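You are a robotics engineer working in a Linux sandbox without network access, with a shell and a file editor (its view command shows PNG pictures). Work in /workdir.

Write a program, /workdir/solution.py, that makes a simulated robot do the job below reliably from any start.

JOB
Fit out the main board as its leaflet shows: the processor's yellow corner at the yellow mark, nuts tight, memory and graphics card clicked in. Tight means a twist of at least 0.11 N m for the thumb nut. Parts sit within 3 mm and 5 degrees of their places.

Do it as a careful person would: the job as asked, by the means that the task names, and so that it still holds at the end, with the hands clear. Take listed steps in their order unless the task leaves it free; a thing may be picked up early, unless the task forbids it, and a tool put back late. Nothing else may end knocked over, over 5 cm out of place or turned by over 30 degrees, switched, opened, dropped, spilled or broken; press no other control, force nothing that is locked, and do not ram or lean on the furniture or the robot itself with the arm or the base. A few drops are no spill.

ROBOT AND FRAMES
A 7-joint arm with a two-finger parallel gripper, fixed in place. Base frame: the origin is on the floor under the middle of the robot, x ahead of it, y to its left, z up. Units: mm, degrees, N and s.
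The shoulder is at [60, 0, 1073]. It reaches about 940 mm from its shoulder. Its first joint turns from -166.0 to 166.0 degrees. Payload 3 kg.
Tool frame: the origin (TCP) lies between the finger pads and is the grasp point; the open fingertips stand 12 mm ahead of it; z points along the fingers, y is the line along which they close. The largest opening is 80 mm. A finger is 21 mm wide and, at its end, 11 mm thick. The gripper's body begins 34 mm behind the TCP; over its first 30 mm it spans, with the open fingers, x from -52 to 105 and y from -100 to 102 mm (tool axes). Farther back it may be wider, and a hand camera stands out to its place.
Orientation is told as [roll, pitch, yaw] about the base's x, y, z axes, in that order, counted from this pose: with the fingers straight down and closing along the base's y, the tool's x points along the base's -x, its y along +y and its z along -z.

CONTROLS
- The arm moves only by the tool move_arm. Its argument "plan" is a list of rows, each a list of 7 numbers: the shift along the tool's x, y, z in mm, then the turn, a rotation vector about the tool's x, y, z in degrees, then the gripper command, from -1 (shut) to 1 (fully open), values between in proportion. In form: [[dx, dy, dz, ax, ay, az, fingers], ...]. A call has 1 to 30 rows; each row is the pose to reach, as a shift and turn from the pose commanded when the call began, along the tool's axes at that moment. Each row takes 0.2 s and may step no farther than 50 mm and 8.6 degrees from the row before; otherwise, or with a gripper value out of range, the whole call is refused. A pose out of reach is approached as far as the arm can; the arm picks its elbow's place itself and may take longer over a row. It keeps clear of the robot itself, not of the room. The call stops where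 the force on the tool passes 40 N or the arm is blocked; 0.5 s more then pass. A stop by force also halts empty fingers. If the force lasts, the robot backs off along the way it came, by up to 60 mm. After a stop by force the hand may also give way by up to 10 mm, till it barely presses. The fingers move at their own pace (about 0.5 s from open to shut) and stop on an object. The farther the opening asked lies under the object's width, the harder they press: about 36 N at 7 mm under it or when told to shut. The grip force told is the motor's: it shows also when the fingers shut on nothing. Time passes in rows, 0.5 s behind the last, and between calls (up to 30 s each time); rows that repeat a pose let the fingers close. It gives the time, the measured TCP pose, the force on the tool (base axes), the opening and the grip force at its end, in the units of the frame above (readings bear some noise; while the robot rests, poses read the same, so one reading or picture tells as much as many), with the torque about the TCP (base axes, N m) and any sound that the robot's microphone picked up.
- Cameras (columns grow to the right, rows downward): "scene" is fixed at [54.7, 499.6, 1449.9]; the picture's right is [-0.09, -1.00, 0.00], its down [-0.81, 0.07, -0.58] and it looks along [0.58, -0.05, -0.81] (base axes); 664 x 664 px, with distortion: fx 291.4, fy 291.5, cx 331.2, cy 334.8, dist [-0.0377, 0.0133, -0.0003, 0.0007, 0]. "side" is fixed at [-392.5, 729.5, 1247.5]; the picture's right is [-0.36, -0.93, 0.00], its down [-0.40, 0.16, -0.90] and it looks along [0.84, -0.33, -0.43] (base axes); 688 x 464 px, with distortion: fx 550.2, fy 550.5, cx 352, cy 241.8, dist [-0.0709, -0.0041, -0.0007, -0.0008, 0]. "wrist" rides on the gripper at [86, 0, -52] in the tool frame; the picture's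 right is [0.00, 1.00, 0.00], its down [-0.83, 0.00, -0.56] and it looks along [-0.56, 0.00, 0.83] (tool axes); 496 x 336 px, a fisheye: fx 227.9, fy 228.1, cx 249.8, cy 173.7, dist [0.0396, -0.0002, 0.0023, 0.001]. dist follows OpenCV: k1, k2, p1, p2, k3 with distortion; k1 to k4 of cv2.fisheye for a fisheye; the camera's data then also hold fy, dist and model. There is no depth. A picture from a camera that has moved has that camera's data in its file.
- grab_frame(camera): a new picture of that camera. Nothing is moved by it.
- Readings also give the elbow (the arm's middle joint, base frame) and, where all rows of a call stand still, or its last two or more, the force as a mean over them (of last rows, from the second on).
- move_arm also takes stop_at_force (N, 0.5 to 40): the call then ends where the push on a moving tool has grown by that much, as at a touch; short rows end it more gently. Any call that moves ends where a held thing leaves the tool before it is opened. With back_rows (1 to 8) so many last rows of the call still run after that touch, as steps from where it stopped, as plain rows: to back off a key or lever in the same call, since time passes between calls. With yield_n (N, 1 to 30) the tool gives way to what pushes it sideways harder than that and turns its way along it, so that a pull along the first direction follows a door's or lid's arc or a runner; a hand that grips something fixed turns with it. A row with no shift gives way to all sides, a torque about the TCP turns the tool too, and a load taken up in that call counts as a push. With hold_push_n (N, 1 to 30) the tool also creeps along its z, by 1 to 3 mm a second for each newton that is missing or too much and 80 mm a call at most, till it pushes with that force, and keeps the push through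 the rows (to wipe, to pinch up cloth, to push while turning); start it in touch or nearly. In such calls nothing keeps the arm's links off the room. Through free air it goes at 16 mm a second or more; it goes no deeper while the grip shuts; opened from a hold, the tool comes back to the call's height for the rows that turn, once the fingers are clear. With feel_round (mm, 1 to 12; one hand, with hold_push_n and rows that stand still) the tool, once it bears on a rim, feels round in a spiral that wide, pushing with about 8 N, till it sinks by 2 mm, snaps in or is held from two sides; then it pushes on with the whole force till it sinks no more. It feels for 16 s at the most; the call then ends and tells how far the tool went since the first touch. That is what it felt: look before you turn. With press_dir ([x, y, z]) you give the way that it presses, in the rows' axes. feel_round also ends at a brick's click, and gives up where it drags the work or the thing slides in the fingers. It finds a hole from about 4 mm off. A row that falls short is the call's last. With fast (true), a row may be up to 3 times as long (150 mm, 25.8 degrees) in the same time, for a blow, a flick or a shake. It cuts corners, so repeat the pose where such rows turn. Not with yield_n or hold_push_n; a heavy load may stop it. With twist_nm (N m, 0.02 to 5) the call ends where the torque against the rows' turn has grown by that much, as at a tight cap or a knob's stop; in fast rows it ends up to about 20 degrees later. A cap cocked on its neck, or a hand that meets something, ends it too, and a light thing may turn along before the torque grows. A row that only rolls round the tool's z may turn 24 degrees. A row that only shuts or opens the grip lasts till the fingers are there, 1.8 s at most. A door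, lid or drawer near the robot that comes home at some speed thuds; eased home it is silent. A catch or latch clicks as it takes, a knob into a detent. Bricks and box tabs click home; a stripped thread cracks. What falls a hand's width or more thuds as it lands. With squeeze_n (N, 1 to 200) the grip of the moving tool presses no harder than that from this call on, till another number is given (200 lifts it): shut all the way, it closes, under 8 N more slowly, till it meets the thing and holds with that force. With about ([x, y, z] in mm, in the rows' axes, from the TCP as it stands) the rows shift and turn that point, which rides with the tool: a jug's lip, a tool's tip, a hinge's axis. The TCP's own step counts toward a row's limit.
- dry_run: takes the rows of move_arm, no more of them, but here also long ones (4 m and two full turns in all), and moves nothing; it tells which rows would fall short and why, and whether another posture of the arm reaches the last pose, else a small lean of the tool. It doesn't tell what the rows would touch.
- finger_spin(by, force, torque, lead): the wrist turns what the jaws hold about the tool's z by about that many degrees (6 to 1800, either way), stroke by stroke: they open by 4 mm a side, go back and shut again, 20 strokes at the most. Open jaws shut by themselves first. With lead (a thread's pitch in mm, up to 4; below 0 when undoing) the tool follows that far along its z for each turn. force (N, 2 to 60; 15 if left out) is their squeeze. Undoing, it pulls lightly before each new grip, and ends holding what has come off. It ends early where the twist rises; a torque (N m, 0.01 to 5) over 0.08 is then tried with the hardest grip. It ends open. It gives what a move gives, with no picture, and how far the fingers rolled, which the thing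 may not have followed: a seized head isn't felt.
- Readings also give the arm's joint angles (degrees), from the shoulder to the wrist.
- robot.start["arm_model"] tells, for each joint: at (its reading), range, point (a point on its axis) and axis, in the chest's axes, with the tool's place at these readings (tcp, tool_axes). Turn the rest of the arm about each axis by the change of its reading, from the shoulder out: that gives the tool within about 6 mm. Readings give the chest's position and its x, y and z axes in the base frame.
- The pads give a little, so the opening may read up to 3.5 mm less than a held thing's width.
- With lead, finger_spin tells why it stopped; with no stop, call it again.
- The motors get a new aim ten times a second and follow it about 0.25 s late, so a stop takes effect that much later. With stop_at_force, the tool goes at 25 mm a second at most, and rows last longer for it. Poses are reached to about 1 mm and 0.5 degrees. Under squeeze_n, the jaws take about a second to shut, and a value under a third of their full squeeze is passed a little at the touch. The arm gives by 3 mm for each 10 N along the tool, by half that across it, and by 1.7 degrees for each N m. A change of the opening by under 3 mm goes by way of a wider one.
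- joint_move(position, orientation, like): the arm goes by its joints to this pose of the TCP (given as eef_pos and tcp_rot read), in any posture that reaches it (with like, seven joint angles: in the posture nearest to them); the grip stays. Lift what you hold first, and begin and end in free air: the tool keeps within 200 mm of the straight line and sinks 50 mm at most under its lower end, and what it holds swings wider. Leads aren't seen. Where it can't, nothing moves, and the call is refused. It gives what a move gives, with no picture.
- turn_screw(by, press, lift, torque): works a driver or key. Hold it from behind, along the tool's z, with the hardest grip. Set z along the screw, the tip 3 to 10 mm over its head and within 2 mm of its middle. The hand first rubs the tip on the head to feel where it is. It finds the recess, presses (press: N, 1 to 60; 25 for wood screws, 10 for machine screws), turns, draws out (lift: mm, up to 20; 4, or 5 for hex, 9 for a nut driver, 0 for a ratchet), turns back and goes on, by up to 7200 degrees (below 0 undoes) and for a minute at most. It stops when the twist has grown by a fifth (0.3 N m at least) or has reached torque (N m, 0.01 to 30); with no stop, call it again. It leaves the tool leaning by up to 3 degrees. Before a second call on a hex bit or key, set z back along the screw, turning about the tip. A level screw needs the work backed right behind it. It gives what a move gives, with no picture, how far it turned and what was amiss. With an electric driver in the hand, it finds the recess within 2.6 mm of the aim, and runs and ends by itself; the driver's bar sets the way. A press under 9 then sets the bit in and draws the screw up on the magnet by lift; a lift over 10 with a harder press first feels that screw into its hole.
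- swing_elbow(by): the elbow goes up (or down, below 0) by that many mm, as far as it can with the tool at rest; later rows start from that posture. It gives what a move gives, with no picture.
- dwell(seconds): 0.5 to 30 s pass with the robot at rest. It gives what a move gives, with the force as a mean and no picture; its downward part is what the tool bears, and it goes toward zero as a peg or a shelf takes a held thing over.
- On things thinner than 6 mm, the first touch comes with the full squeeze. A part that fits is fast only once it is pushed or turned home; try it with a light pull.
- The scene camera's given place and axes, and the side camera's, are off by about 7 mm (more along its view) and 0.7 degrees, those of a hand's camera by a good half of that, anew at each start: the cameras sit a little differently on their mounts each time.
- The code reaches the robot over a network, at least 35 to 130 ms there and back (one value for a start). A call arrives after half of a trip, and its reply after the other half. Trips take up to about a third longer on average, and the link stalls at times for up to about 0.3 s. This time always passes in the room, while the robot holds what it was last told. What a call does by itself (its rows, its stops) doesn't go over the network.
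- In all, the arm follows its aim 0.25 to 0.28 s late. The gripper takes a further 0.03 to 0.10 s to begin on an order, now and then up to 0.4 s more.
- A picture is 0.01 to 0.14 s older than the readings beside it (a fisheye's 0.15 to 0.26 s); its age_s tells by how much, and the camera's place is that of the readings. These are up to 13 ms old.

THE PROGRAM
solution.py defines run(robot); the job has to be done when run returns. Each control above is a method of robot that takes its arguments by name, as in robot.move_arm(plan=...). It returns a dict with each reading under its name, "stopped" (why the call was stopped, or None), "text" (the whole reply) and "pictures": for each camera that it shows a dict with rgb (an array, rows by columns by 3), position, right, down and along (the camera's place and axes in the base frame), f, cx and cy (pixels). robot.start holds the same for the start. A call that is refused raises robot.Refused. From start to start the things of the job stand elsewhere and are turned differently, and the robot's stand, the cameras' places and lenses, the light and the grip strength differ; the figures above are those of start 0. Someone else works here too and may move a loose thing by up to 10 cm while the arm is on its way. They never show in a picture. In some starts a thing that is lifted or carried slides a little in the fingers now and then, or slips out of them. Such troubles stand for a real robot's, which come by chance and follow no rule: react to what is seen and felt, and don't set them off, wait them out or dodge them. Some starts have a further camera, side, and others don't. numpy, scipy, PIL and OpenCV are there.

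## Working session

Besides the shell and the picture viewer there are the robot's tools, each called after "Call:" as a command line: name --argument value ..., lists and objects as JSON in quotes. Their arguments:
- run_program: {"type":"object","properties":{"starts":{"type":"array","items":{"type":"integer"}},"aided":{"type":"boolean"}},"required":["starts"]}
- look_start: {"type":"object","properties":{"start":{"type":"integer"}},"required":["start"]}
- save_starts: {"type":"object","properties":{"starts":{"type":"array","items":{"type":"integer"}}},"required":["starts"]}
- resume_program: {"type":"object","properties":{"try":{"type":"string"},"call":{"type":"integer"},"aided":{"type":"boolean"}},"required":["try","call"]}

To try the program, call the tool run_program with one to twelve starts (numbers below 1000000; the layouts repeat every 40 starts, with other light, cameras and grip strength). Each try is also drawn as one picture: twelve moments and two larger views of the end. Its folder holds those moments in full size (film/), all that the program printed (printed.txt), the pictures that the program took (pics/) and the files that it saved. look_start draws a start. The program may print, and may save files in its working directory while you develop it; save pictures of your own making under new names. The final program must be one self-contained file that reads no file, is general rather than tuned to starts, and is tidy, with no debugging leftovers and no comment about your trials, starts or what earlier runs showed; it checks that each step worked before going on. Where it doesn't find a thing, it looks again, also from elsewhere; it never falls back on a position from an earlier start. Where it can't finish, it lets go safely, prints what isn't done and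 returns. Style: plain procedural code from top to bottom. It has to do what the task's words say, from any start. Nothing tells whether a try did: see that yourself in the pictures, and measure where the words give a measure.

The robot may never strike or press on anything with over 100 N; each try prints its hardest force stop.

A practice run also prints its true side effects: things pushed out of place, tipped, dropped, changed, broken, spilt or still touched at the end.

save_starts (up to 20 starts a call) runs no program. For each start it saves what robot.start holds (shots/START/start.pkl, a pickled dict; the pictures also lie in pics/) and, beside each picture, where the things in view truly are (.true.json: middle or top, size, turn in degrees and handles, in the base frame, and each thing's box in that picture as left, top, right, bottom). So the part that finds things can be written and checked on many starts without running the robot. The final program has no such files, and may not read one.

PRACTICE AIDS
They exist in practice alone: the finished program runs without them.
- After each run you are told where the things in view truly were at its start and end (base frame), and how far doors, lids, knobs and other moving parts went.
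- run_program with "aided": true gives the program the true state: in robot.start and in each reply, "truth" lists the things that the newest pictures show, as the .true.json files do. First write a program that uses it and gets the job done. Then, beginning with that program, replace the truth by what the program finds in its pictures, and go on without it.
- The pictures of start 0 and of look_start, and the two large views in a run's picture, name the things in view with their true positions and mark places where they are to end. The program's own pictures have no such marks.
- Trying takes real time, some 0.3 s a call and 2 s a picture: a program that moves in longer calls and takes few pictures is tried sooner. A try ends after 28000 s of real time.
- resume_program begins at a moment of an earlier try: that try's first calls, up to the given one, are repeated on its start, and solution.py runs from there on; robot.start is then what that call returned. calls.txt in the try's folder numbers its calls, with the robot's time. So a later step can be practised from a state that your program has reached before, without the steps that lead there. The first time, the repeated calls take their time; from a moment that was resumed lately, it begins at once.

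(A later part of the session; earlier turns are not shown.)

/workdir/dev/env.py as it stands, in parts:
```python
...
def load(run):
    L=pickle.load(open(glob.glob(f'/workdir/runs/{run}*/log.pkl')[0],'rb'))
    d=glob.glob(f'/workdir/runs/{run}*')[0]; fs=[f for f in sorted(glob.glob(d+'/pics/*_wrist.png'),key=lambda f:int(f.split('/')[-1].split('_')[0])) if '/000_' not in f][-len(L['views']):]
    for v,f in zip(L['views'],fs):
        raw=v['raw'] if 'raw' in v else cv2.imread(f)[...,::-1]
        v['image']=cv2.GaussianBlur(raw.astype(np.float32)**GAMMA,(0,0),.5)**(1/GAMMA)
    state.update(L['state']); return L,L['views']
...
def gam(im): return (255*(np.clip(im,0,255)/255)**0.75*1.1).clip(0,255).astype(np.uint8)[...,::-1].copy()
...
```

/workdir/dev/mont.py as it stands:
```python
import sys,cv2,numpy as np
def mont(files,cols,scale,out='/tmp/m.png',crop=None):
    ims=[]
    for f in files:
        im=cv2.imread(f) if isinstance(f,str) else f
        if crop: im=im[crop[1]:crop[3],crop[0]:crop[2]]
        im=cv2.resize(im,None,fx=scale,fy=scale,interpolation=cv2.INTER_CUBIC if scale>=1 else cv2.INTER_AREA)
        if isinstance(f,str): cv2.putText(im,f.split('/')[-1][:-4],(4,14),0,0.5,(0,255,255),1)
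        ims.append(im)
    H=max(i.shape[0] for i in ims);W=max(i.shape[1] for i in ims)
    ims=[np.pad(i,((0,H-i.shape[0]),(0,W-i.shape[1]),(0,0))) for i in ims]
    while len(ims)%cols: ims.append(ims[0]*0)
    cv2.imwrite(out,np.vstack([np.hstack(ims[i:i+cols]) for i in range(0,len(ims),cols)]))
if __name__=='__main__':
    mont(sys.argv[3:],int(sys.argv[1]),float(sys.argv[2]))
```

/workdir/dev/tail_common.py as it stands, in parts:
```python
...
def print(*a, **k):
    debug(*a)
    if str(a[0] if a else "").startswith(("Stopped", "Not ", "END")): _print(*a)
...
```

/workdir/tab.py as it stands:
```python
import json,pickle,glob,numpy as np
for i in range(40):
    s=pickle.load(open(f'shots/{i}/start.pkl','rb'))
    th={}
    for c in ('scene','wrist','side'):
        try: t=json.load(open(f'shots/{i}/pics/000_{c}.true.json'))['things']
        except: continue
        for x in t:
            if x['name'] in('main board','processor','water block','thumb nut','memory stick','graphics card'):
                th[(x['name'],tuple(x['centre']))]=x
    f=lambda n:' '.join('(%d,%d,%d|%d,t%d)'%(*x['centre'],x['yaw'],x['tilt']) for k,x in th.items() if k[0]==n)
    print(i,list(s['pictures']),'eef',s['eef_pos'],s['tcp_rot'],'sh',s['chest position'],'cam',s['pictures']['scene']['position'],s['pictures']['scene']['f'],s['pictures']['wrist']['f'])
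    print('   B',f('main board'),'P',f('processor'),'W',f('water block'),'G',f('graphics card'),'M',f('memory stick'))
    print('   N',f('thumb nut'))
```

```bash
cd /workdir && cat src/60_handle.py
```

```text
# ---------------------------------------------------------------- picking up

def grip(x, y, z, yaw, pitch=0.0):
    """The tool in a part's frame: its fingertips' middle at a place, its fingers pointing down the part's z."""
    return shift(x, y, z) @ spin(z=yaw) @ spin(y=pitch) @ DOWNWARD @ shift(z=-12)


def backed(pose, distance):
    return pose @ shift(z=-distance)


def strain(pose):
    """A cost for tool poses at or beyond the arm's limits."""
    return 10 * max(overreach(pose), 0) + 3 * max(abs(wrist_roll(pose) + 45) - 150, 0)


def awkwardness(tool):
    """A cost for coming down to a tool pose, whatever stands in the way."""
    return strain(tool) + strain(raised(tool, 45)) + abs(wrist_roll(tool) + 20) / 30 + lean_of(tool) / 2


def crowding(tool, opening, things):
    """A cost for coming down to a tool pose close by things, or where the hand has met something before."""
    room = room_along([raised(tool, height) for height in (0, 12, 30)], opening, things)
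    met = [other for other in state["met"] if gap(other, tool)[0] < 10 and abs(other[:3, 1] @ tool[:3, 1]) > 0.9]
    return 4 * max(7 - room, 0) + 100 * max(0.5 - room, 0) + 30 * len(met)


def lean_of(tool):
    return tilt_of(tool @ DOWNWARD)


def nut_grip(yaw, pitch, side, depth):
    """The tool in a nut's frame, with the head's middle so far beside the pads' middle and behind their tips."""
    return shift(z=7) @ spin(z=yaw) @ spin(y=pitch) @ DOWNWARD @ shift(side, 0, depth - 12)


# The ways to hold each part, with their costs. A nut that is not held from straight above its head has to be set
# down and taken anew: once if it is far away or lies on its side, twice if it stands on its head.
GRIPS = {
    "processor": [(0, grip(0, 0, -1.5, yaw)) for yaw in (0, 90, 180, 270)],
    "water block": [(abs(pitch) / 3, grip(0, 0, -3 + abs(pitch) / 4, yaw, pitch))
                    for pitch in (0, -8, 8, -16, 16) for yaw in (0, 90, 180, 270)],
    "thumb nut": [(cost, nut_grip(yaw, *form))
                  for cost, form in [(0, (0, 0, 1)), *[(45, (k * p, 0, 1)) for p in (7, 11, 15, 20, 27) for k in (-1, 1)],
                                     (45, (-42, 5, 2)), (110, (90, 0, 5)), (90, (-135, 5, 0)), (90, (160, 0, 1))]
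                  for yaw in range(0, 360, 15)],
    "memory stick": [(0, grip(0, 0, 5, 90)), (20, grip(0, 0, 5, 270))],
    "graphics card": [(0, grip(-8, 0, 24, 0)), (20, grip(8, 0, 24, 180))],
}


def seats(kind, place, holding):
    """The part's possible frames on the board, the handiest for this grip first."""
    yaws = {"water block": (0, 180), "thumb nut": range(0, 360, 20)}.get(kind, (0,))
    return sorted((place @ spin(z=yaw) for yaw in yaws), key=lambda seat: awkwardness(state["board"] @ seat @ holding))


def cheapest(options, extra):
    """The least total cost of options (cost, choice) with a further cost that is slow to tell, and its choice."""
    best = np.inf, None
    for cost, choice in sorted(options, key=lambda option: option[0]):
        if cost < best[0]:
            best = min(best, (cost + extra(choice), choice), key=lambda option: option[0])
    return best


def bystanders(place):
    """Beside the holder, things that the job does not use may stand close to a part."""
    x, y, _ = carry(inverse(state["holder"]), place)
    return [(state["holder"], [block_of(x + np.sign(x) * 122, y, 100, 200, -9, 48)])] if abs(x) > 122.5 else []


def plan_grasp(part, place):
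    """The best grip for a loose part: its cost, and the tool in the part's frame."""
    kind, pose, things = part["kind"], part["pose"], obstacles(but=part)
    opening, unknown = PARTS[kind]["width"] + 12, bystanders(pose[:3, 3])

    def extra(holding):
        cost = crowding(pose @ holding, opening, things) + min(2 * max(-room_along([pose @ holding], opening, unknown), 0), 30)
        return cost if kind == "thumb nut" else cost + strain(state["board"] @ seats(kind, place, holding)[0] @ holding)

    return cheapest([(cost + awkwardness(pose @ holding), holding) for cost, holding in GRIPS[kind]
                     if lean_of(pose @ holding) < 53 and (kind != "thumb nut" or abs((pose @ holding)[2, 1]) < 0.1)], extra)


def see_again(part, views):
    """Brings a loose part's pose up to date from close pictures. Tells by how much it changed."""
    kind, before = part["kind"], part["pose"]
    spot, mix, least, size = PARTS[kind]["spot"]
    found = [fit(PARTS[kind]["outline"], before, plainest(kind, views), PARTS[kind]["slack"], (8, 5, 3, 2, 2))]
    if found[0][1] < 0.65 or len(PARTS[kind]["rests"]) > 1:
        for patch in [carry(before, spot), *patches(views[-1], carry(before, spot), 25, mix, least, size, 1)]:
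            pose, share = sighting(kind, views, patch)
            found.append((pose, share - 0.03))
    pose, share = max(found, key=lambda option: option[1])
    debug("see", kind, P(pose), [round(f[1], 2) for f in found])
    if share < 0.52:
        forget(part)
        if share < 0.42 and len(views) == 1:
            state["empty"].append((kind, before[:3, 3]))
        raise Trouble(f"the {kind} is no longer where it was seen")
    part.update(pose=pose, share=share)
    return gap(before, pose)


def see_held(view):
    """Brings the held part's pose in the hand up to date from a picture; it may have slid since it was gripped."""
    held, tool = state["held"], view["tool"]
    outline = PARTS[held["kind"]]["outline"]
    pose, share = fit(outline, tool @ held["gripped"], [view], (0.4, 0.7, 0.4, 0.5, 0.3, 0.7), (4, 3, 2, 2), axes=tool)
    if share < 0.8 * held["share"]:
        slid = [tool @ shift(x, 0, z) @ held["gripped"] for x in (0, -3, 3) for z in (0, -3, 3, 6, 9)]
        other = best_fit(outline, slid, [view], (1.5, 0.7, 2, 0.7, 1.5, 0.7), reaches=(5, 3, 2, 2), axes=tool)
        debug("slid?", round(share, 2), round(other[1], 2))
        if other[1] > share + 0.12:
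            pose, share = other
            held["gripped"] = inverse(tool) @ pose
    debug("held", D(inverse(tool) @ pose @ inverse(held["pose"])), round(share, 2))
    if share < 0.4 or not holds():
        raise Trouble(f"the {held['kind']} is not seen in the hand")
    held.update(pose=inverse(tool) @ pose, share=max(share, 0.75))


def holds():
    """Tells whether the fingers stand as wide as the held part is."""
    return abs(state["width"] + 1 - PARTS[state["held"]["kind"]]["width"]) < 3


def close_on(tool, name):
    """Lowers the open fingers gently round a thing and shuts them."""
    settle(raised(tool, 40), 1.2)
    if not move(raised(tool, 1), step=4, stop_at_force=6):
        state["met"].append(tool)
        raise Trouble(f"the hand met something on its way to the {name}")
    settle(tool, 0.6)
    set_fingers(0)


def pick_up(kind, place):
    """Takes a loose part of this kind and lifts it clear."""
    part = min(loose_parts(kind), key=lambda part: plan_grasp(part, place)[0] + 300 * (part["share"] < SURE))
    middle, yaw = part["pose"][:3, 3], bearing(part["pose"][:3, 3])
    if kind in ("memory stick", "graphics card"):
        yaw = yaw_of(part["pose"] @ GRIPS[kind][0][1])
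    views = [look(middle, 150, yaw + (-55 if wrap(yaw - bearing(middle)) > 0 else 55), 50)]
    see_again(part, views)
    for _ in range(3):
        cost, holding = plan_grasp(part, place)
        debug("grasp", kind, round(cost), D(holding), "tool", P(part["pose"] @ holding @ DOWNWARD))
        if cost > 260:
            raise Trouble(f"the {kind} cannot be reached where it lies")
        set_fingers(PARTS[kind]["width"] + 12)
        travel(raised(part["pose"] @ holding, 45))
        views.append(snap())
        if np.less(see_again(part, views), (4, 8)).all():
            break
    close_on(part["pose"] @ holding, kind)
    forget(part)
    gripped = inverse(state["tool"]) @ part["pose"]
    state["held"] = {"kind": kind, "pose": gripped, "gripped": gripped, "share": 0.85, "from": part["pose"]}
    brief("shut")
    if not holds():
        raise Trouble(f"the fingers missed the {kind}")
    go(raised(state["aim"], 35), step=6, rest=2)


def let_go(opening=None):
    """Opens the fingers a little and draws them up."""
    state["held"] = None
    set_fingers(opening or state["width"] + 10)
    go(raised(state["aim"], 45), step=15, rest=2)


def nut_rise(pose):
    """How high a nut's middle lies over its lowest point."""
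    return max(radius * np.hypot(*pose[:2, 2]) - z * pose[2, 2] for z, radius in ((-13, 5), (1, 7.9), (13, 7.9)))


def settled_nut(pose):
    """The pose in which a nut comes to rest when it is let go."""
    heading = np.degrees(np.arctan2(pose[1, 2], pose[0, 2]))
    rest = frame(pose[:3, 3], (0, 0, heading)) @ spin(y=0 if tilt_of(pose) < 20 else 90 if tilt_of(pose) < 140 else 180)
    return raised(rest, nut_rise(rest) - nut_rise(pose))


def set_down(pose):
    """Lowers the held part to a pose till it touches, and leaves it there."""
    kind, tool = state["held"]["kind"], pose @ inverse(state["held"]["pose"])
    travel(raised(tool, 40))
    move(raised(tool, 8), step=4, stop_at_force=6)
    settle(raised(tool, 8), 1.0)
    move(raised(tool, -2.5), step=1.2, stop_at_force=3)
    brief("set down " + D(inverse(tool) @ state["tool"]))
    let_go()
    state["loose"].append({"kind": kind, "pose": settled_nut(pose) if kind == "thumb nut" else pose, "share": 1.0})


def turn_nut(place):
    """Sets a nut that is held aslant down on the holder: upright if the hand can lean that far, else on its side."""
    held, things = state["held"]["pose"], obstacles()
    askew = np.degrees(np.arctan2(-held[0, 2], -held[2, 2]))
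    upright = abs(askew) < 50
    lean = -np.clip(askew, -39, 39) if upright else np.sign(askew) * np.clip(abs(askew), 90, 110) - askew
    spots = ([(*PEDESTAL, 9), (45, 0, 6)] if upright else []) + [(x, y, 0) for x in (15, 90) for y in (-75, -50)]
    options = []
    for spot in spots:
        for yaw in range(0, 360, 20):
            pose = spin(z=yaw) @ spin(y=lean) @ DOWNWARD @ held
            pose[:3, 3] = carry(state["holder"], spot)
            pose = raised(pose, nut_rise(pose))
            options.append((awkwardness(pose @ inverse(held)), pose))

    def extra(pose):
        state["held"], holding = None, state["held"]
        cost = crowding(pose @ inverse(held), 25, things)
        if not upright:
            cost += plan_grasp({"kind": "thumb nut", "pose": settled_nut(pose)}, place)[0]
        state["held"] = holding
        return cost + 5 * max(25 - clearance(pose[None, :3, 3], loose_things(state["loose"])), 0)

    cost, pose = cheapest(options, extra)
    debug("turn nut", round(askew), round(lean), round(cost), P(pose), "tool", P(pose @ inverse(held) @ DOWNWARD))
    set_down(pose)
```

```bash
cd /workdir && cat src/70_fit.py dev/tail_common.py dev/env.py dev/lg.sh
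```

```text
# ---------------------------------------------------------------- fitting

# For each part: the height over its seat from which it is aimed, how exactly, and the height under which it is in.
ENTRY = {"processor": (5.5, 0.35, 1.4), "water block": (15, 0.7, 4), "thumb nut": (13.5, 0.5, 6.2),
         "memory stick": (14, 0.6, 7), "graphics card": (14, 0.6, 7)}
PITCH = 0.8  # of the studs' thread
TIGHT = 0.11  # N m


def over(seat, height):
    """The tool's pose with the held part so high over its seat."""
    return raised(state["board"] @ seat, height) @ inverse(state["held"]["pose"])


def offset_from(seat):
    """The held part's frame, told from its seat."""
    return inverse(state["board"] @ seat) @ state["tool"] @ state["held"]["pose"]


def aim_at(seat, height, within):
    """Holds the part exactly over its seat, by pictures that show both."""
    for _ in range(4):
        settle(over(seat, height), within)
        view = snap()
        see_held(view)
        if not see_board(view):
            raise Trouble("the main board is no longer where it was seen")
        debug("aim", D(offset_from(seat)))
        if np.linalg.norm(offset_from(seat)[:2, 3]) < within and offset_from(seat)[2, 3] > height - 2:
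            return


def push_down(force, rows, **options):
    send([state["aim"]] * rows, hold_push_n=force, press_dir=list(map(float, -state["aim"][2, :3])), **options)


def set_in(place):
    """Carries the held part to its place and lowers it in. Returns the seat that it took."""
    kind = state["held"]["kind"]
    aim_height, within, inside = ENTRY[kind]
    for _ in range(3):
        seat = seats(kind, place, inverse(state["held"]["pose"]))[0]
        travel(over(seat, aim_height + 30))
        view = snap()
        see_held(view)
        if see_board(view):
            break
        check_board()
    for attempt in range(4):
        aim_at(seat, aim_height, within)
        move(over(seat, -3), step=1.2, stop_at_force=4)
        brief("down " + D(offset_from(seat)))
        if offset_from(seat)[2, 3] > inside:
            push_down(9 if kind in ("memory stick", "graphics card") else 4, 7)
            brief("lean " + D(offset_from(seat)))
        if offset_from(seat)[2, 3] > inside and attempt:
            push_down(7, 3, feel_round=1.5)
            brief("feel " + D(offset_from(seat)))
        if offset_from(seat)[2, 3] <= inside:
            return seat
        go(raised(state["aim"], aim_height - offset_from(seat)[2, 3]), step=3)
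    raise Trouble(f"the {kind} does not go in")


def press_home(seat):
    """Pushes the held part down till its latch has clicked, and eases off."""
    for force in (15, 22, 28):
        push_down(force, 8)
        brief("press " + D(offset_from(seat)))
        if state["clicked"] and force > 15:
            break
    push_down(2, 3)
    if not state["clicked"]:
        raise Trouble(f"the {state['held']['kind']} did not click in")


def see_fitted(kind, seat, view, heights=(0,)):
    """A part's frame told from its seat, and the share of its outline that shows there."""
    see_board(view)
    place = state["board"] @ seat
    pose, share = best_fit(PARTS[kind]["outline"], [raised(place, z) for z in heights], [view], (1, 1, 2, 1, 1, 1))
    debug("fitted?", kind, D(inverse(place) @ pose), round(share, 2))
    return inverse(place) @ pose, share


def spin_nut(seat, height, **options):
    """One run of finger_spin on a nut so high over its seat. Tells whether the twist rose to the torque asked."""
    set_fingers(24)
    tips = carry(state["board"] @ seat, (0, 0, 17.3 + max(height, 0)))
    settle(frame(tips, (0, 0, yaw_of(state["tool"]))) @ DOWNWARD, 0.6)
    reply = note(state["robot"].finger_spin(lead=PITCH, **options))
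    state.update(aim=state["tool"], opening=state["width"])
    brief("spin %s " % options + D(inverse(state["board"] @ seat) @ state["tool"] @ DOWNWARD))
    return "twist" in (reply["stopped"] or "")


def nut_height(seat):
    """How high the nut under the hand stands over its seat."""
    offset, share = see_fitted("thumb nut", seat, snap(), (0, 2, 4, 6))
    if share < 0.45 or np.linalg.norm(offset[:2, 3]) > 3:
        raise Trouble("the thumb nut is not on its stud")
    return offset[2, 3]


def tighten(seat, height):
    """Spins the nut down its stud, draws it up with the hardest grip, and tests its twist."""
    state["held"] = None
    for _ in range(6):
        seated = spin_nut(seat, height, by=float(np.clip(360 * (height + 0.8) / PITCH, 300, 1200)), force=20, torque=0.08)
        height = nut_height(seat)
        if seated and height < 1.2:
            break
    for reserve in (0.02, 0.015, 0.01, 0.005):
        spin_nut(seat, 0, by=400, force=60, torque=2 * TIGHT)
        if spin_nut(seat, 0, by=60, force=60, torque=TIGHT + reserve) and nut_height(seat) < 1.2:
            return
    raise Trouble("the thumb nut does not get tight")


def check_fitted(kind, seat):
    """Looks whether a part sits in its place, if need be from a second side."""
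    view = snap()
    for turn in (50, -50, None):
        offset, share = see_fitted(kind, seat, view)
        distance, angle = gap(np.eye(4), offset)
        if share > 0.5 and distance < 2.2 and angle < 3.5:
            return
        if turn:
            middle = (state["board"] @ seat)[:3, 3]
            view = look(middle, 170, bearing(middle) + turn, 55)
    raise Trouble(f"the {kind} does not sit in its place")


def take(kind, place):
    """Gets a part into the hand; a nut is set down and taken anew till it is held straight."""
    for _ in range(6):
        if not state["held"]:
            fetch_board()
            if kind in ("memory stick", "graphics card"):
                fetch_holder(kind)
            pick_up(kind, place)
        if kind != "thumb nut" or lean_of(inverse(state["held"]["pose"])) < 5:
            return
        turn_nut(place)
    raise Trouble("the thumb nut could not be stood upright")


def resume(kind):
    """Looks at a part that has been let go at its seat. Tells whether it could be finished there."""
    seat, state["placed"] = state["placed"], None
    middle = (state["board"] @ seat)[:3, 3]
    offset, share = see_fitted(kind, seat, look(middle, 150, bearing(middle) + 30, 50), (0, 3, 6, 9))
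    if share > 0.5 and kind == "thumb nut":
        state["placed"] = seat
        set_fingers(24)
        travel(frame(middle + (0, 0, 60), (0, 0, bearing(middle) + 45)) @ DOWNWARD)
        tighten(seat, offset[2, 3])
        return True
    if share > 0.5:
        state["loose"].append({"kind": kind, "pose": state["board"] @ seat @ offset, "share": 1.0})
    return False


def install(kind, place):
    """Takes a part and fits it."""
    if state["placed"] is None or not resume(kind):
        take(kind, place)
        state["clicked"] = False
        seat = set_in(place)
        if kind in ("memory stick", "graphics card"):
            press_home(seat)
        state["placed"] = seat
        if kind == "thumb nut":
            tighten(seat, offset_from(seat)[2, 3])
    let_go()
    check_fitted(kind, state["placed"])
    state["fitted"].append((kind, state["placed"]))
    state["placed"] = None


# ---------------------------------------------------------------- the job

def recover():
    """After a trouble: frees the hand, rises, and looks where the things are now."""
    where, lost = state["tool"][:3, 3], state["held"] is not None and not holds()
    if lost:
        state.update(held=None, empty=[])
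    if not state["held"]:
        set_fingers(max(state["opening"], state["width"] + 5))
    move(raised(state["aim"], max(CLEAR_Z + 20 - where[2], 0)), step=8)
    check_board()
    if not state["held"] and state["placed"] is None and len(state["fitted"]) < len(STEPS):
        set_fingers(80)
        survey([STEPS[len(state["fitted"])][0]], [np.r_[where[:2], BOARD_Z]] if lost else [])


def persist(action, *arguments):
    """Does a step, and tries again after a trouble."""
    for attempt in range(7):
        try:
            if attempt:
                recover()
            return action(*arguments)
        except Trouble as trouble:
            debug("TROUBLE", trouble)
            brief()
            last = trouble
    raise last


def run(robot):
    begin(robot)
    home = state["tool"]
    try:
        calibrate()
        survey()
        for kind, place in STEPS:
            debug("=====", kind)
            persist(install, kind, place)
    except (Trouble, robot.Refused) as trouble:
        left = ", ".join(kind for kind, _ in STEPS[len(state["fitted"]):])
        print(f"Stopped: {trouble}. Not fitted: {left}.")
    try:
        if state["held"] and holds():
            set_down(state["held"]["from"])
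        persist(return_holder)
        travel(home)
    except (Trouble, robot.Refused) as trouble:
        print(f"Not tidied up: {trouble}.")


# ======== development hooks
import pickle, time, traceback, glob, os
np.set_printoptions(suppress=True, precision=2, linewidth=200)
_print = print
_out = open("log.txt", "w", buffering=1)
def debug(*a, **k): _print(*a, file=_out)
def print(*a, **k):
    debug(*a)
    if str(a[0] if a else "").startswith(("Stopped", "Not ", "END")): _print(*a)
LOG = {"views": [], "marks": {}, "calls": 0}
_snap = snap
def snap():
    v = _snap()
    import inspect
    v["tag"] = "/".join(f.function for f in inspect.stack()[1:5][::-1]); v["n"] = len(LOG["views"]); v["time"] = state["reply"]["time"]
    LOG["views"].append(dict(v, image=None, mount=state["mount"], board=state.get("board"), holder=state.get("holder"), held=dict(state["held"]) if state["held"] else None, fitted=list(state["fitted"])))
    print("  #%d t=%.0f"%(v["n"],v["time"]))
    return v
class Counted:
    def __init__(s, r): s.r = r; s.start = r.start; s.Refused = r.Refused
    def __getattr__(s, n):
        f = getattr(s.r, n)
        def g(*a, **k):
            LOG["calls"] += 1
            t = time.time(); r = f(*a, **k); c = LOG.setdefault("real", {}).setdefault(n, [0, 0]); c[0] += 1; c[1] += time.time() - t
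            if r.get("heard"): print("   heard", r["heard"], "t", r.get("time"))
            return r
        return g
def plain(): return {k: v for k, v in state.items() if k not in ("robot",)}
def mark(name):
    import copy
    LOG["marks"][name] = (LOG["calls"], copy.deepcopy({k: (v if k != "reply" else {a: b for a, b in v.items() if a != "pictures"}) for k, v in plain().items()}))
    print("MARK", name, "call", LOG["calls"], "t", state["reply"]["time"])
def restore(robot, run, name):
    L = pickle.load(open(glob.glob(f"/workdir/runs/{run}*/log.pkl")[0], "rb"))
    LOG["calls"], s = L["marks"][name]
    state.update(s); state["robot"] = Counted(robot)
def dump():
    LOG["state"] = {k: v for k, v in plain().items() if k != "reply"}
    pickle.dump(LOG, open("log.pkl", "wb"))
def P(T):
    return "(%.2f %.2f %.2f | yaw %.2f tilt %.2f)" % (*T[:3, 3], yaw_of(T), tilt_of(T))
def D(T): return "(%.2f %.2f %.2f | %.2f %.2f %.2f)" % (*T[:3, 3], *turn_of(T))
def brief(t=""):
    r = state["reply"]
    skip = ('stopped','text','time','eef_pos','tcp_rot','contact_force','mean force','moment','width','gripper_force','joint angles','elbow','chest position','chest axes','pictures','truth','stopped in row',"joints allow a turn about the tool's z of",'stops so far','arm_model')
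    print(t, "t", r["time"], "F", r.get("mean force", r["contact_force"]), "M", r["moment"], "w", r["width"], r["gripper_force"], "|", (r["stopped"] or "")[:60], {k: str(v)[:200] for k, v in r.items() if k not in skip and not k.startswith('stopped')} or "")
def truth(name):
    out = {}
    for cam in ("scene", "side"):
        for t in state["robot"].grab_frame(camera=cam)["truth"]:
            if t["name"] == name: out[tuple(t["centre"])] = shift(*t["centre"]) @ spin(z=t["yaw"])
    return list(out.values())
_run = run
def trial(robot): _run(Counted(robot))
T0 = time.time()
def run(robot):
    try: trial(robot)
    except Exception: traceback.print_exc(file=_out); _print("EXC", traceback.format_exc()[-300:])
    finally:
        print("END real %.0f cpu %.0f" % (time.time() - T0, time.process_time()), {k: (v[0], round(v[1])) for k, v in LOG.get("real", {}).items()}, "fitted", len(state.get("fitted", []))); dump()
import sys,pickle,time,glob,warnings; sys.path.insert(0,'/workdir/dev'); warnings.simplefilter('ignore')
for f in sorted(glob.glob('/workdir/src/*.py')): exec(compile(open(f).read(),f,'exec'))
from mont import mont
debug=brief=print
def D(T): return '(%.2f %.2f %.2f | %.2f %.2f %.2f)' % (*T[:3, 3], *turn_of(T))
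state.update(loose=[],fitted=[],held=None,met=[],empty=[],placed=None)
from lib import grid
np.set_printoptions(suppress=True,precision=2,linewidth=200)
def load(run):
    L=pickle.load(open(glob.glob(f'/workdir/runs/{run}*/log.pkl')[0],'rb'))
    d=glob.glob(f'/workdir/runs/{run}*')[0]; fs=[f for f in sorted(glob.glob(d+'/pics/*_wrist.png'),key=lambda f:int(f.split('/')[-1].split('_')[0])) if '/000_' not in f][-len(L['views']):]
    for v,f in zip(L['views'],fs):
        raw=v['raw'] if 'raw' in v else cv2.imread(f)[...,::-1]
        v['image']=cv2.GaussianBlur(raw.astype(np.float32)**GAMMA,(0,0),.5)**(1/GAMMA)
    state.update(L['state']); return L,L['views']
def P(T): return "(%.2f %.2f %.2f | yaw %.2f tilt %.2f)" % (*T[:3, 3], yaw_of(T), tilt_of(T))
def gam(im): return (255*(np.clip(im,0,255)/255)**0.75*1.1).clip(0,255).astype(np.uint8)[...,::-1].copy()
def ortho(vs,T,hx,hy,res,step=10):
    X,Y=np.meshgrid(np.arange(-hx,hx+1e-6,res),np.arange(hy,-hy-1e-6,-res))
    Q=carry(T,np.stack([X,Y,0*X],-1))
    A=np.array([np.where(in_sight(v,Q)[...,None],colours_at(v,project(v,Q)),np.nan) for v in vs])
    return grid(gam(np.nan_to_num(np.nanmedian(A,axis=0))),hx,hy,res,step)
def overlay(v,items,scale=3,pad=25,full=False):
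    im=cv2.resize(gam(v['image']),None,fx=scale,fy=scale,interpolation=cv2.INTER_CUBIC); allp=[]
    for o,T in items:
        eye=carry(inverse(T),camera_of(v)[:3,3]); r=o(eye) if callable(o) else o
        r=r[(unit(eye-r[:,:3])*r[:,9:12]).sum(1)>.12]; r=r[in_sight(v,carry(T,r[:,:3]))]
        u=(project(v,carry(T,r[:,:3]))+.5)*scale-.5; allp.append(u)
        for q in u: cv2.circle(im,tuple(int(round(x*8)) for x in q),9,(255,0,255),-1,cv2.LINE_AA,3)
    u=np.vstack(allp) if allp else []
    if len(u) and not full:
        a=np.maximum(u.min(0)-pad*scale,0).astype(int); b=(u.max(0)+pad*scale).astype(int); im=im[a[1]:b[1],a[0]:b[0]]
    return im
def refine(build,par,T,vs,slack,reach=(4,3,2,2,2),fixed=(),pslack=2.0,quiet=False):
    """joint fit of shape parameters (dict) and pose"""
    from scipy.optimize import least_squares
    keys=[k for k in par if k not in fixed]; fr=np.flatnonzero(slack)
    for rr in reach:
        ms=[];eyes=[]
        for v in vs:
            eye=carry(inverse(T),camera_of(v)[:3,3]); o=build(par); o=o(eye) if callable(o) else o
            ms.append(match_edges(v,np.c_[o,np.arange(len(o))],T,rr)); eyes.append(eye)
        w=np.concatenate([m['weight'] for m in ms]); n0=[len(o)]
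        def f(x):
            d=np.zeros(6); d[fr]=x[:len(fr)]; p=dict(par); p.update({k:par[k]+x[len(fr)+i] for i,k in enumerate(keys)})
            o=build(p); mm=[dict(m,rows=(o(e) if callable(o) else o)[m['rows'][:,15].astype(int)]) for m,e in zip(ms,eyes)]
            return misses(vs,mm,T@frame(d[:3],d[3:]),state['mount']),p,T@frame(d[:3],d[3:])
        n=len(fr)+len(keys); r=f(np.zeros(n))[0]
        def col(e):
            try: return (f(e*.002)[0]-r)/.002
            except IndexError: return -(f(-e*.002)[0]-r)/.002
        J=np.array([col(e) for e in np.eye(n)]).T; s=np.zeros(n)
        for sc in rr*np.array([.6,.4,.25,.2,.2]):
            t=w/(1+((r+J@s)/sc)**2)**2; H=J.T@(J*t[:,None])+np.diag(np.r_[1/np.array(slack,float)[fr]**2,np.full(len(keys),pslack**-2)]); s=-np.linalg.solve(H,J.T@(t*r))
        par={**par,**{k:par[k]+s[len(fr)+i] for i,k in enumerate(keys)}}; d=np.zeros(6); d[fr]=s[:len(fr)]; T=T@frame(d[:3],d[3:])
    sd=np.sqrt(np.diag(np.linalg.inv(H)))*.5; e=r+J@s
    if not quiet: print(P(T),'share %.2f'%np.mean(w*np.exp(-.5*(e/.7)**2)),' '.join(f'{k}={par[k]:.2f}({sd[len(fr)+i]:.2f})' for i,k in enumerate(keys)))
    return par,T
def big(v,p,r=70,s=4):
    u=project(v,np.array([p]))[0].astype(int); im=np.pad(gam(v['image']),((3*r,3*r),(3*r,3*r),(0,0))); u+=2*r
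    return cv2.resize(im[u[1]:u[1]+2*r,u[0]:u[0]+2*r],None,fx=s,fy=s,interpolation=cv2.INTER_CUBIC)

def at(v): state.update(mount=v['mount'],board=v['board'],holder=v.get('holder'),held=v.get('held'),fitted=v.get('fitted',[]),tool=v['tool']); return v
#!/bin/bash
# lg.sh run_start [from-pattern count]
grep -v '^  #\|^held\|^board\|^aim' /workdir/runs/$1/log.txt | sed -e 's/ M \[[^]]*\]//' -e 's/stopped in row \([0-9]*\): the force on the tool changed by as much a*/TOUCH \1/' -e 's/the twist at the wrist rose to the torque asked for/TWIST/' -e "s/'fingers rolled'/rolled/" | cut -c1-190
```

```bash
cd /workdir && python - <<'E'
import re
s=open('dev/env.py').read()
s=s.replace("""    L=pickle.load(open(glob.glob(f'/workdir/runs/{run}*/log.pkl')[0],'rb'))
    d=glob.glob(f'/workdir/runs/{run}*')[0];""","""    d=f'/workdir/runs/{run}' if 'start' in run else glob.glob(f'/workdir/runs/{run}*')[0]
    L=pickle.load(open(d+'/log.pkl','rb'));""")
open('dev/env.py','w').write(s)
E
ls runs | tail -22; for s in 42 5; do echo == $s; dev/lg.sh 020_start$s | grep -v '^spin\|^fitted' | tail -42 | cut -c1-170; done
```

```text
018_start11
018_start26
019_start13
019_start15
019_start16
019_start2
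019_start26
019_start35
019_start36
019_start6
020_start11
020_start16
020_start26
020_start3
020_start33
020_start35
020_start4
020_start42
020_start5
020_start6
020_start7
020_start8
== 42
slid? 0.59 0.71
down (0.17 -0.06 4.88 | -0.10 0.09 0.28) t 1632.7 F [1.4, 0.1, -5.7] w 36.7 37.3 | TOUCH 10 
   heard snap t 1634.9
press (-0.78 0.31 -0.51 | -0.40 -0.01 0.18) t 1634.9 F [-3.0, -3.52, 7.98] w 36.7 37.0 |  {'heard': 'snap'}
press (-0.84 0.31 -0.53 | -0.40 0.09 0.18) t 1637.1 F [-5.77, -6.02, 17.34] w 36.7 37.3 |  
holder (405.19 572.90 748.98 | yaw -47.44 tilt 0.00) 0.7
drag holder [91. 85. -0.] 30 19
dragged t 1673.0 F [1.1, -1.0, -0.5] w 29.3 36.8 | TOUCH 12 
TROUBLE the holder did not slide
 t 1675.7 F [-0.31, -0.11, 0.35] w 38.8 0.0 |  
holder (429.03 605.40 748.97 | yaw -44.95 tilt 0.00) 0.71
drag holder [60.3 54.  -0. ] 30 19
dragged t 1703.3 F [-0.3, 0.2, 0.0] w 29.6 36.9 | TOUCH 4 
TROUBLE the holder did not slide
 t 1706.2 F [-0.02, -0.02, 0.08] w 38.8 0.1 |  
holder (427.47 606.06 748.97 | yaw -44.71 tilt 0.00) 0.72
drag holder [59.6 53.2 -0. ] 30 20
dragged t 1739.6 F [-5.0, -5.5, 4.3] w 29.6 36.9 | TOUCH 3 
TROUBLE the holder did not slide
 t 1743.3 F [-0.09, 0.24, -0.1] w 38.7 0.0 |  
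holder (428.28 606.37 748.96 | yaw -44.84 tilt 0.00) 0.7
drag holder [59.6 52.9 -0. ] 30 49
dragged t 1774.4 F [-1.3, -2.3, -0.3] w 29.9 37.0 | TOUCH 3 
TROUBLE the holder did not slide
 t 1777.7 F [-0.09, 0.04, 0.16] w 38.8 0.0 |  
holder (427.78 607.40 748.96 | yaw -44.76 tilt 0.00) 0.73
drag holder [59.3 52.4 -0. ] 30 50
dragged t 1810.9 F [-0.8, -2.5, 2.1] w 29.7 37.0 | TOUCH 4 
TROUBLE the holder did not slide
 t 1814.2 F [-0.16, -0.25, 0.5] w 38.7 0.1 |  
holder (427.84 607.23 748.95 | yaw -44.79 tilt 0.00) 0.7
drag holder [59.  52.6 -0. ] 30 79
dragged t 1851.0 F [-1.0, -1.6, -0.8] w 29.8 36.8 | TOUCH 4 
TROUBLE the holder did not slide
 t 1853.8 F [-0.11, -0.33, 0.39] w 38.6 0.1 |  
holder (426.98 607.16 748.94 | yaw -44.70 tilt 0.00) 0.72
drag holder [58.7 52.1 -0. ] 30 80
dragged t 1884.6 F [-2.3, -4.8, 0.2] w 29.6 36.1 | TOUCH 3 
TROUBLE the holder did not slide
 t 1887.9 F [-0.11, -0.07, 0.19] w 38.6 0.1 |  
Not tidied up: the holder did not slide.
END real 1641 cpu 116 {'grab_frame': (105, 194), 'move_arm': (483, 829), 'finger_spin': (20, 447)} fitted 9
== 5
slid? 0.59 0.65
down (-0.17 -0.49 -0.29 | -0.19 -0.21 0.24) t 1529.5 F [0.9, -0.3, -2.5] w 37.1 23.1 | TOUCH 15 
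press (0.45 -0.48 -1.41 | -0.09 -0.31 0.14) t 1531.7 F [-2.78, -4.84, 9.02] w 37.1 23.0 |  
   heard snap t 1533.8
press (-0.76 -1.37 -2.27 | 0.21 -0.61 0.03) t 1533.8 F [-6.32, -10.78, 17.05] w 37.1 23.2 |  {'heard': 'snap'}
holder (277.32 638.87 749.00 | yaw -46.34 tilt 0.00) 0.57
drag holder [60.3 58.7 -0. ] 30 19
dragged t 1575.0 F [-4.0, -4.4, 4.1] w 29.7 23.0 | TOUCH 10 
TROUBLE the holder did not slide
 t 1578.1 F [0.13, 0.14, 0.39] w 38.7 0.0 |  
holder (299.94 664.44 748.99 | yaw -44.80 tilt 0.00) 0.61
drag holder [35.1 34.9 -0. ] 30 19
dragged t 1609.7 F [0.1, -1.1, 0.9] w 30.1 23.0 | TOUCH 3 
TROUBLE the holder did not slide
 t 1612.8 F [-0.25, -0.04, 0.32] w 38.9 0.1 |  
holder (297.28 663.10 748.99 | yaw -44.94 tilt 0.00) 0.56
drag holder [34.3 34.  -0. ] 30 19
dragged t 1643.3 F [-1.1, -4.3, 1.2] w 29.9 22.4 | TOUCH 4 
TROUBLE the holder did not slide
 t 1646.4 F [0.12, -0.04, 0.5] w 38.4 0.0 |  
holder (299.31 665.36 748.99 | yaw -44.79 tilt 0.00) 0.57
drag holder [32.7 32.8 -0. ] 30 49
dragged t 1678.4 F [0.6, -1.9, 0.0] w 29.8 22.8 | TOUCH 4 
TROUBLE the holder did not slide
 t 1681.1 F [0.1, -0.01, 0.13] w 38.9 0.0 |  
holder (296.88 663.99 748.99 | yaw -44.98 tilt 0.00) 0.55
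drag holder [31.5 31.8 -0. ] 30 49
dragged t 1717.5 F [-0.5, -1.2, 0.5] w 29.7 23.3 | TOUCH 4 
TROUBLE the holder did not slide
 t 1719.9 F [0.22, -0.04, 0.57] w 39.0 0.0 |  
holder (298.52 665.46 748.98 | yaw -44.70 tilt 0.00) 0.59
drag holder [31.  30.9 -0. ] 30 79
dragged t 1750.2 F [-0.3, -0.6, -0.6] w 29.7 23.0 | TOUCH 3 
TROUBLE the holder did not slide
 t 1752.9 F [-0.07, 0.07, 0.16] w 39.0 0.0 |  
holder (297.46 665.27 748.98 | yaw -44.70 tilt 0.00) 0.56
drag holder [30.4 30.3 -0. ] 30 80
dragged t 1783.4 F [-1.7, -3.5, 1.2] w 29.7 23.0 | TOUCH 4 
TROUBLE the holder did not slide
 t 1786.5 F [0.05, -0.5, 0.25] w 38.5 0.0 |  
Not tidied up: the holder did not slide.
END real 1567 cpu 115 {'grab_frame': (99, 181), 'move_arm': (424, 670), 'finger_spin': (20, 547)} fitted 9
```

```bash
cd /workdir && ls runs/020_start42 runs/020_start42/film; dev/lg.sh 020_start42 | grep -n 'holder\|drag' | head -12; dev/lg.sh 020_start5 | grep -n 'holder\|drag' | head -12; python tab.py 2>/dev/null | head -12 | cut -c1-260
```

```text
runs/020_start42:
calls.txt
film
film.png
log.pkl
log.txt
pics
printed.txt
solution.py

runs/020_start42/film:
00_0s.png
01_50s.png
02_87s.png
03_127s.png
04_182s.png
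05_253s.png
06_482s.png
07_783s.png
08_1174s.png
09_1422s.png
10_1663s.png
11_1888s.png
2:holder (494.47 658.00 748.99 | yaw -46.26 tilt 0.00) 0.56
14:drag board [-25.29 -24.2    0.  ] 17 22
15:dragged t 62.5 F [7.26, 6.55, -0.2] w 17.8 37.3 |  
26:drag board [-14.45 -13.83   0.  ] 17 22
27:dragged t 170.3 F [6.73, 6.87, 0.56] w 17.7 37.2 |  
118:holder (494.03 657.75 748.99 | yaw -46.21 tilt 0.00) 0.71
119:drag holder [-28.9  -27.66   0.  ] 30 19
120:dragged t 1439.8 F [2.41, 2.63, -0.22] w 29.7 36.8 |  
142:holder (466.04 630.93 748.99 | yaw -46.76 tilt 0.00) 0.71
143:drag holder [-61.37 -58.82   0.  ] 30 19
144:dragged t 1582.6 F [1.2, 1.29, 0.07] w 29.7 37.2 |  
155:holder (405.19 572.90 748.98 | yaw -47.44 tilt 0.00) 0.7
2:holder (335.23 698.08 749.00 | yaw -44.88 tilt 0.00) 0.46
14:drag board [-14.11 -14.17   0.  ] 11 26
15:dragged t 77.2 F [6.76, 9.02, 0.29] w 11.1 22.8 |  
34:holder (335.24 697.94 749.00 | yaw -44.93 tilt 0.00) 0.53
107:holder (335.16 697.97 749.00 | yaw -44.90 tilt 0.00) 0.64
108:drag holder [-14.12 -14.16   0.  ] 30 19
109:dragged t 1358.6 F [2.47, 3.13, -0.17] w 30.0 23.3 |  
132:holder (322.70 685.27 749.00 | yaw -45.57 tilt 0.00) 0.52
133:drag holder [-45.88 -46.04   0.  ] 30 19
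134:dragged t 1486.8 F [1.47, 1.05, -0.12] w 30.1 23.0 |  
146:holder (277.32 638.87 749.00 | yaw -46.34 tilt 0.00) 0.57
147:drag holder [60.3 58.7 -0. ] 30 19
0 ['scene', 'wrist', 'side'] eef [436.4, 212.2, 1060.1] [0.0, 0.0, 0.0] sh [0.2, 0.1, 1072.9] cam [  54.7  499.6 1449.9] 291.4 227.9
   B (537,375,765|55,t0) P (334,490,760|-45,t0) W (438,598,766|124,t8) G (459,701,805|-45,t0) M (304,684,769|-45,t2) (339,648,769|-45,t2)
   N (249,601,762|-124,t0) (129,627,753|-144,t0) (226,521,753|-116,t0) (247,476,753|-78,t0)
1 ['scene', 'wrist', 'side'] eef [217.4, 369.8, 1088.9] [0.0, 0.0, 0.0] sh [-0.1, 0.0, 1073.0] cam [  53.5  648.3 1449.5] 352.7 227.9
   B (525,299,765|-58,t0) P (306,414,760|-46,t0) W (383,448,762|44,t4) G (362,563,789|47,t58) M (281,607,769|-46,t2) (315,572,769|-46,t6)
   N (55,562,753|110,t0) (92,538,753|-68,t0) (238,374,753|-33,t0) (212,401,753|25,t180)
2 ['scene', 'wrist', 'side'] eef [413.3, 142.5, 1060.7] [0.0, 0.0, 0.0] sh [0.0, -0.0, 1073.1] cam [  54.7  646.4 1291. ] 315.9 227.9
   B (664,430,765|144,t0) P (449,531,760|-46,t0) W (525,624,767|-46,t0) G (579,739,805|-46,t0) M (423,725,769|-46,t2) (457,688,769|-46,t2)
   N (379,639,762|49,t0) (264,662,753|49,t0) (427,615,762|-71,t0) (362,509,753|-120,t180)
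3 ['scene', 'wrist', 'side'] eef [347.6, 414.5, 1070.8] [0.0, 0.0, 0.0] sh [0.2, 0.0, 1073.0] cam [  54.6  499.7 1289.8] 252.9 227.9
   B (525,453,765|113,t0) P (228,525,760|-45,t0) W (322,605,766|-87,t9) G (353,737,805|-45,t0) M (198,719,769|-45,t2) (233,684,769|-45,t2)
   N (164,779,753|-48,t0) (76,667,753|-36,t0) (150,549,762|-167,t0) (186,556,762|-45,t0)
```

```bash
cd /workdir && cat > /tmp/a.py <<'E'
exec(open('/workdir/dev/env.py').read())
ims=[]
for r in ('020_start42','020_start5'):
    L,V=load(r)
    hs=[v for v in V if 'find_holder' in v['tag']]
    print([ (v['n'],round(v['time'])) for v in hs])
    for v in (hs[0],hs[-8],hs[-1]): ims.append(gam(v['image']))
mont(ims,3,1.2)
E
python /tmp/a.py
```

```text
[(5, 27), (71, 1417), (84, 1558), (90, 1646), (92, 1686), (94, 1717), (96, 1755), (98, 1788), (100, 1825), (102, 1864)]
[(5, 25), (25, 213), (67, 1341), (78, 1458), (84, 1545), (86, 1589), (88, 1624), (90, 1658), (92, 1692), (94, 1731), (96, 1764)]
```

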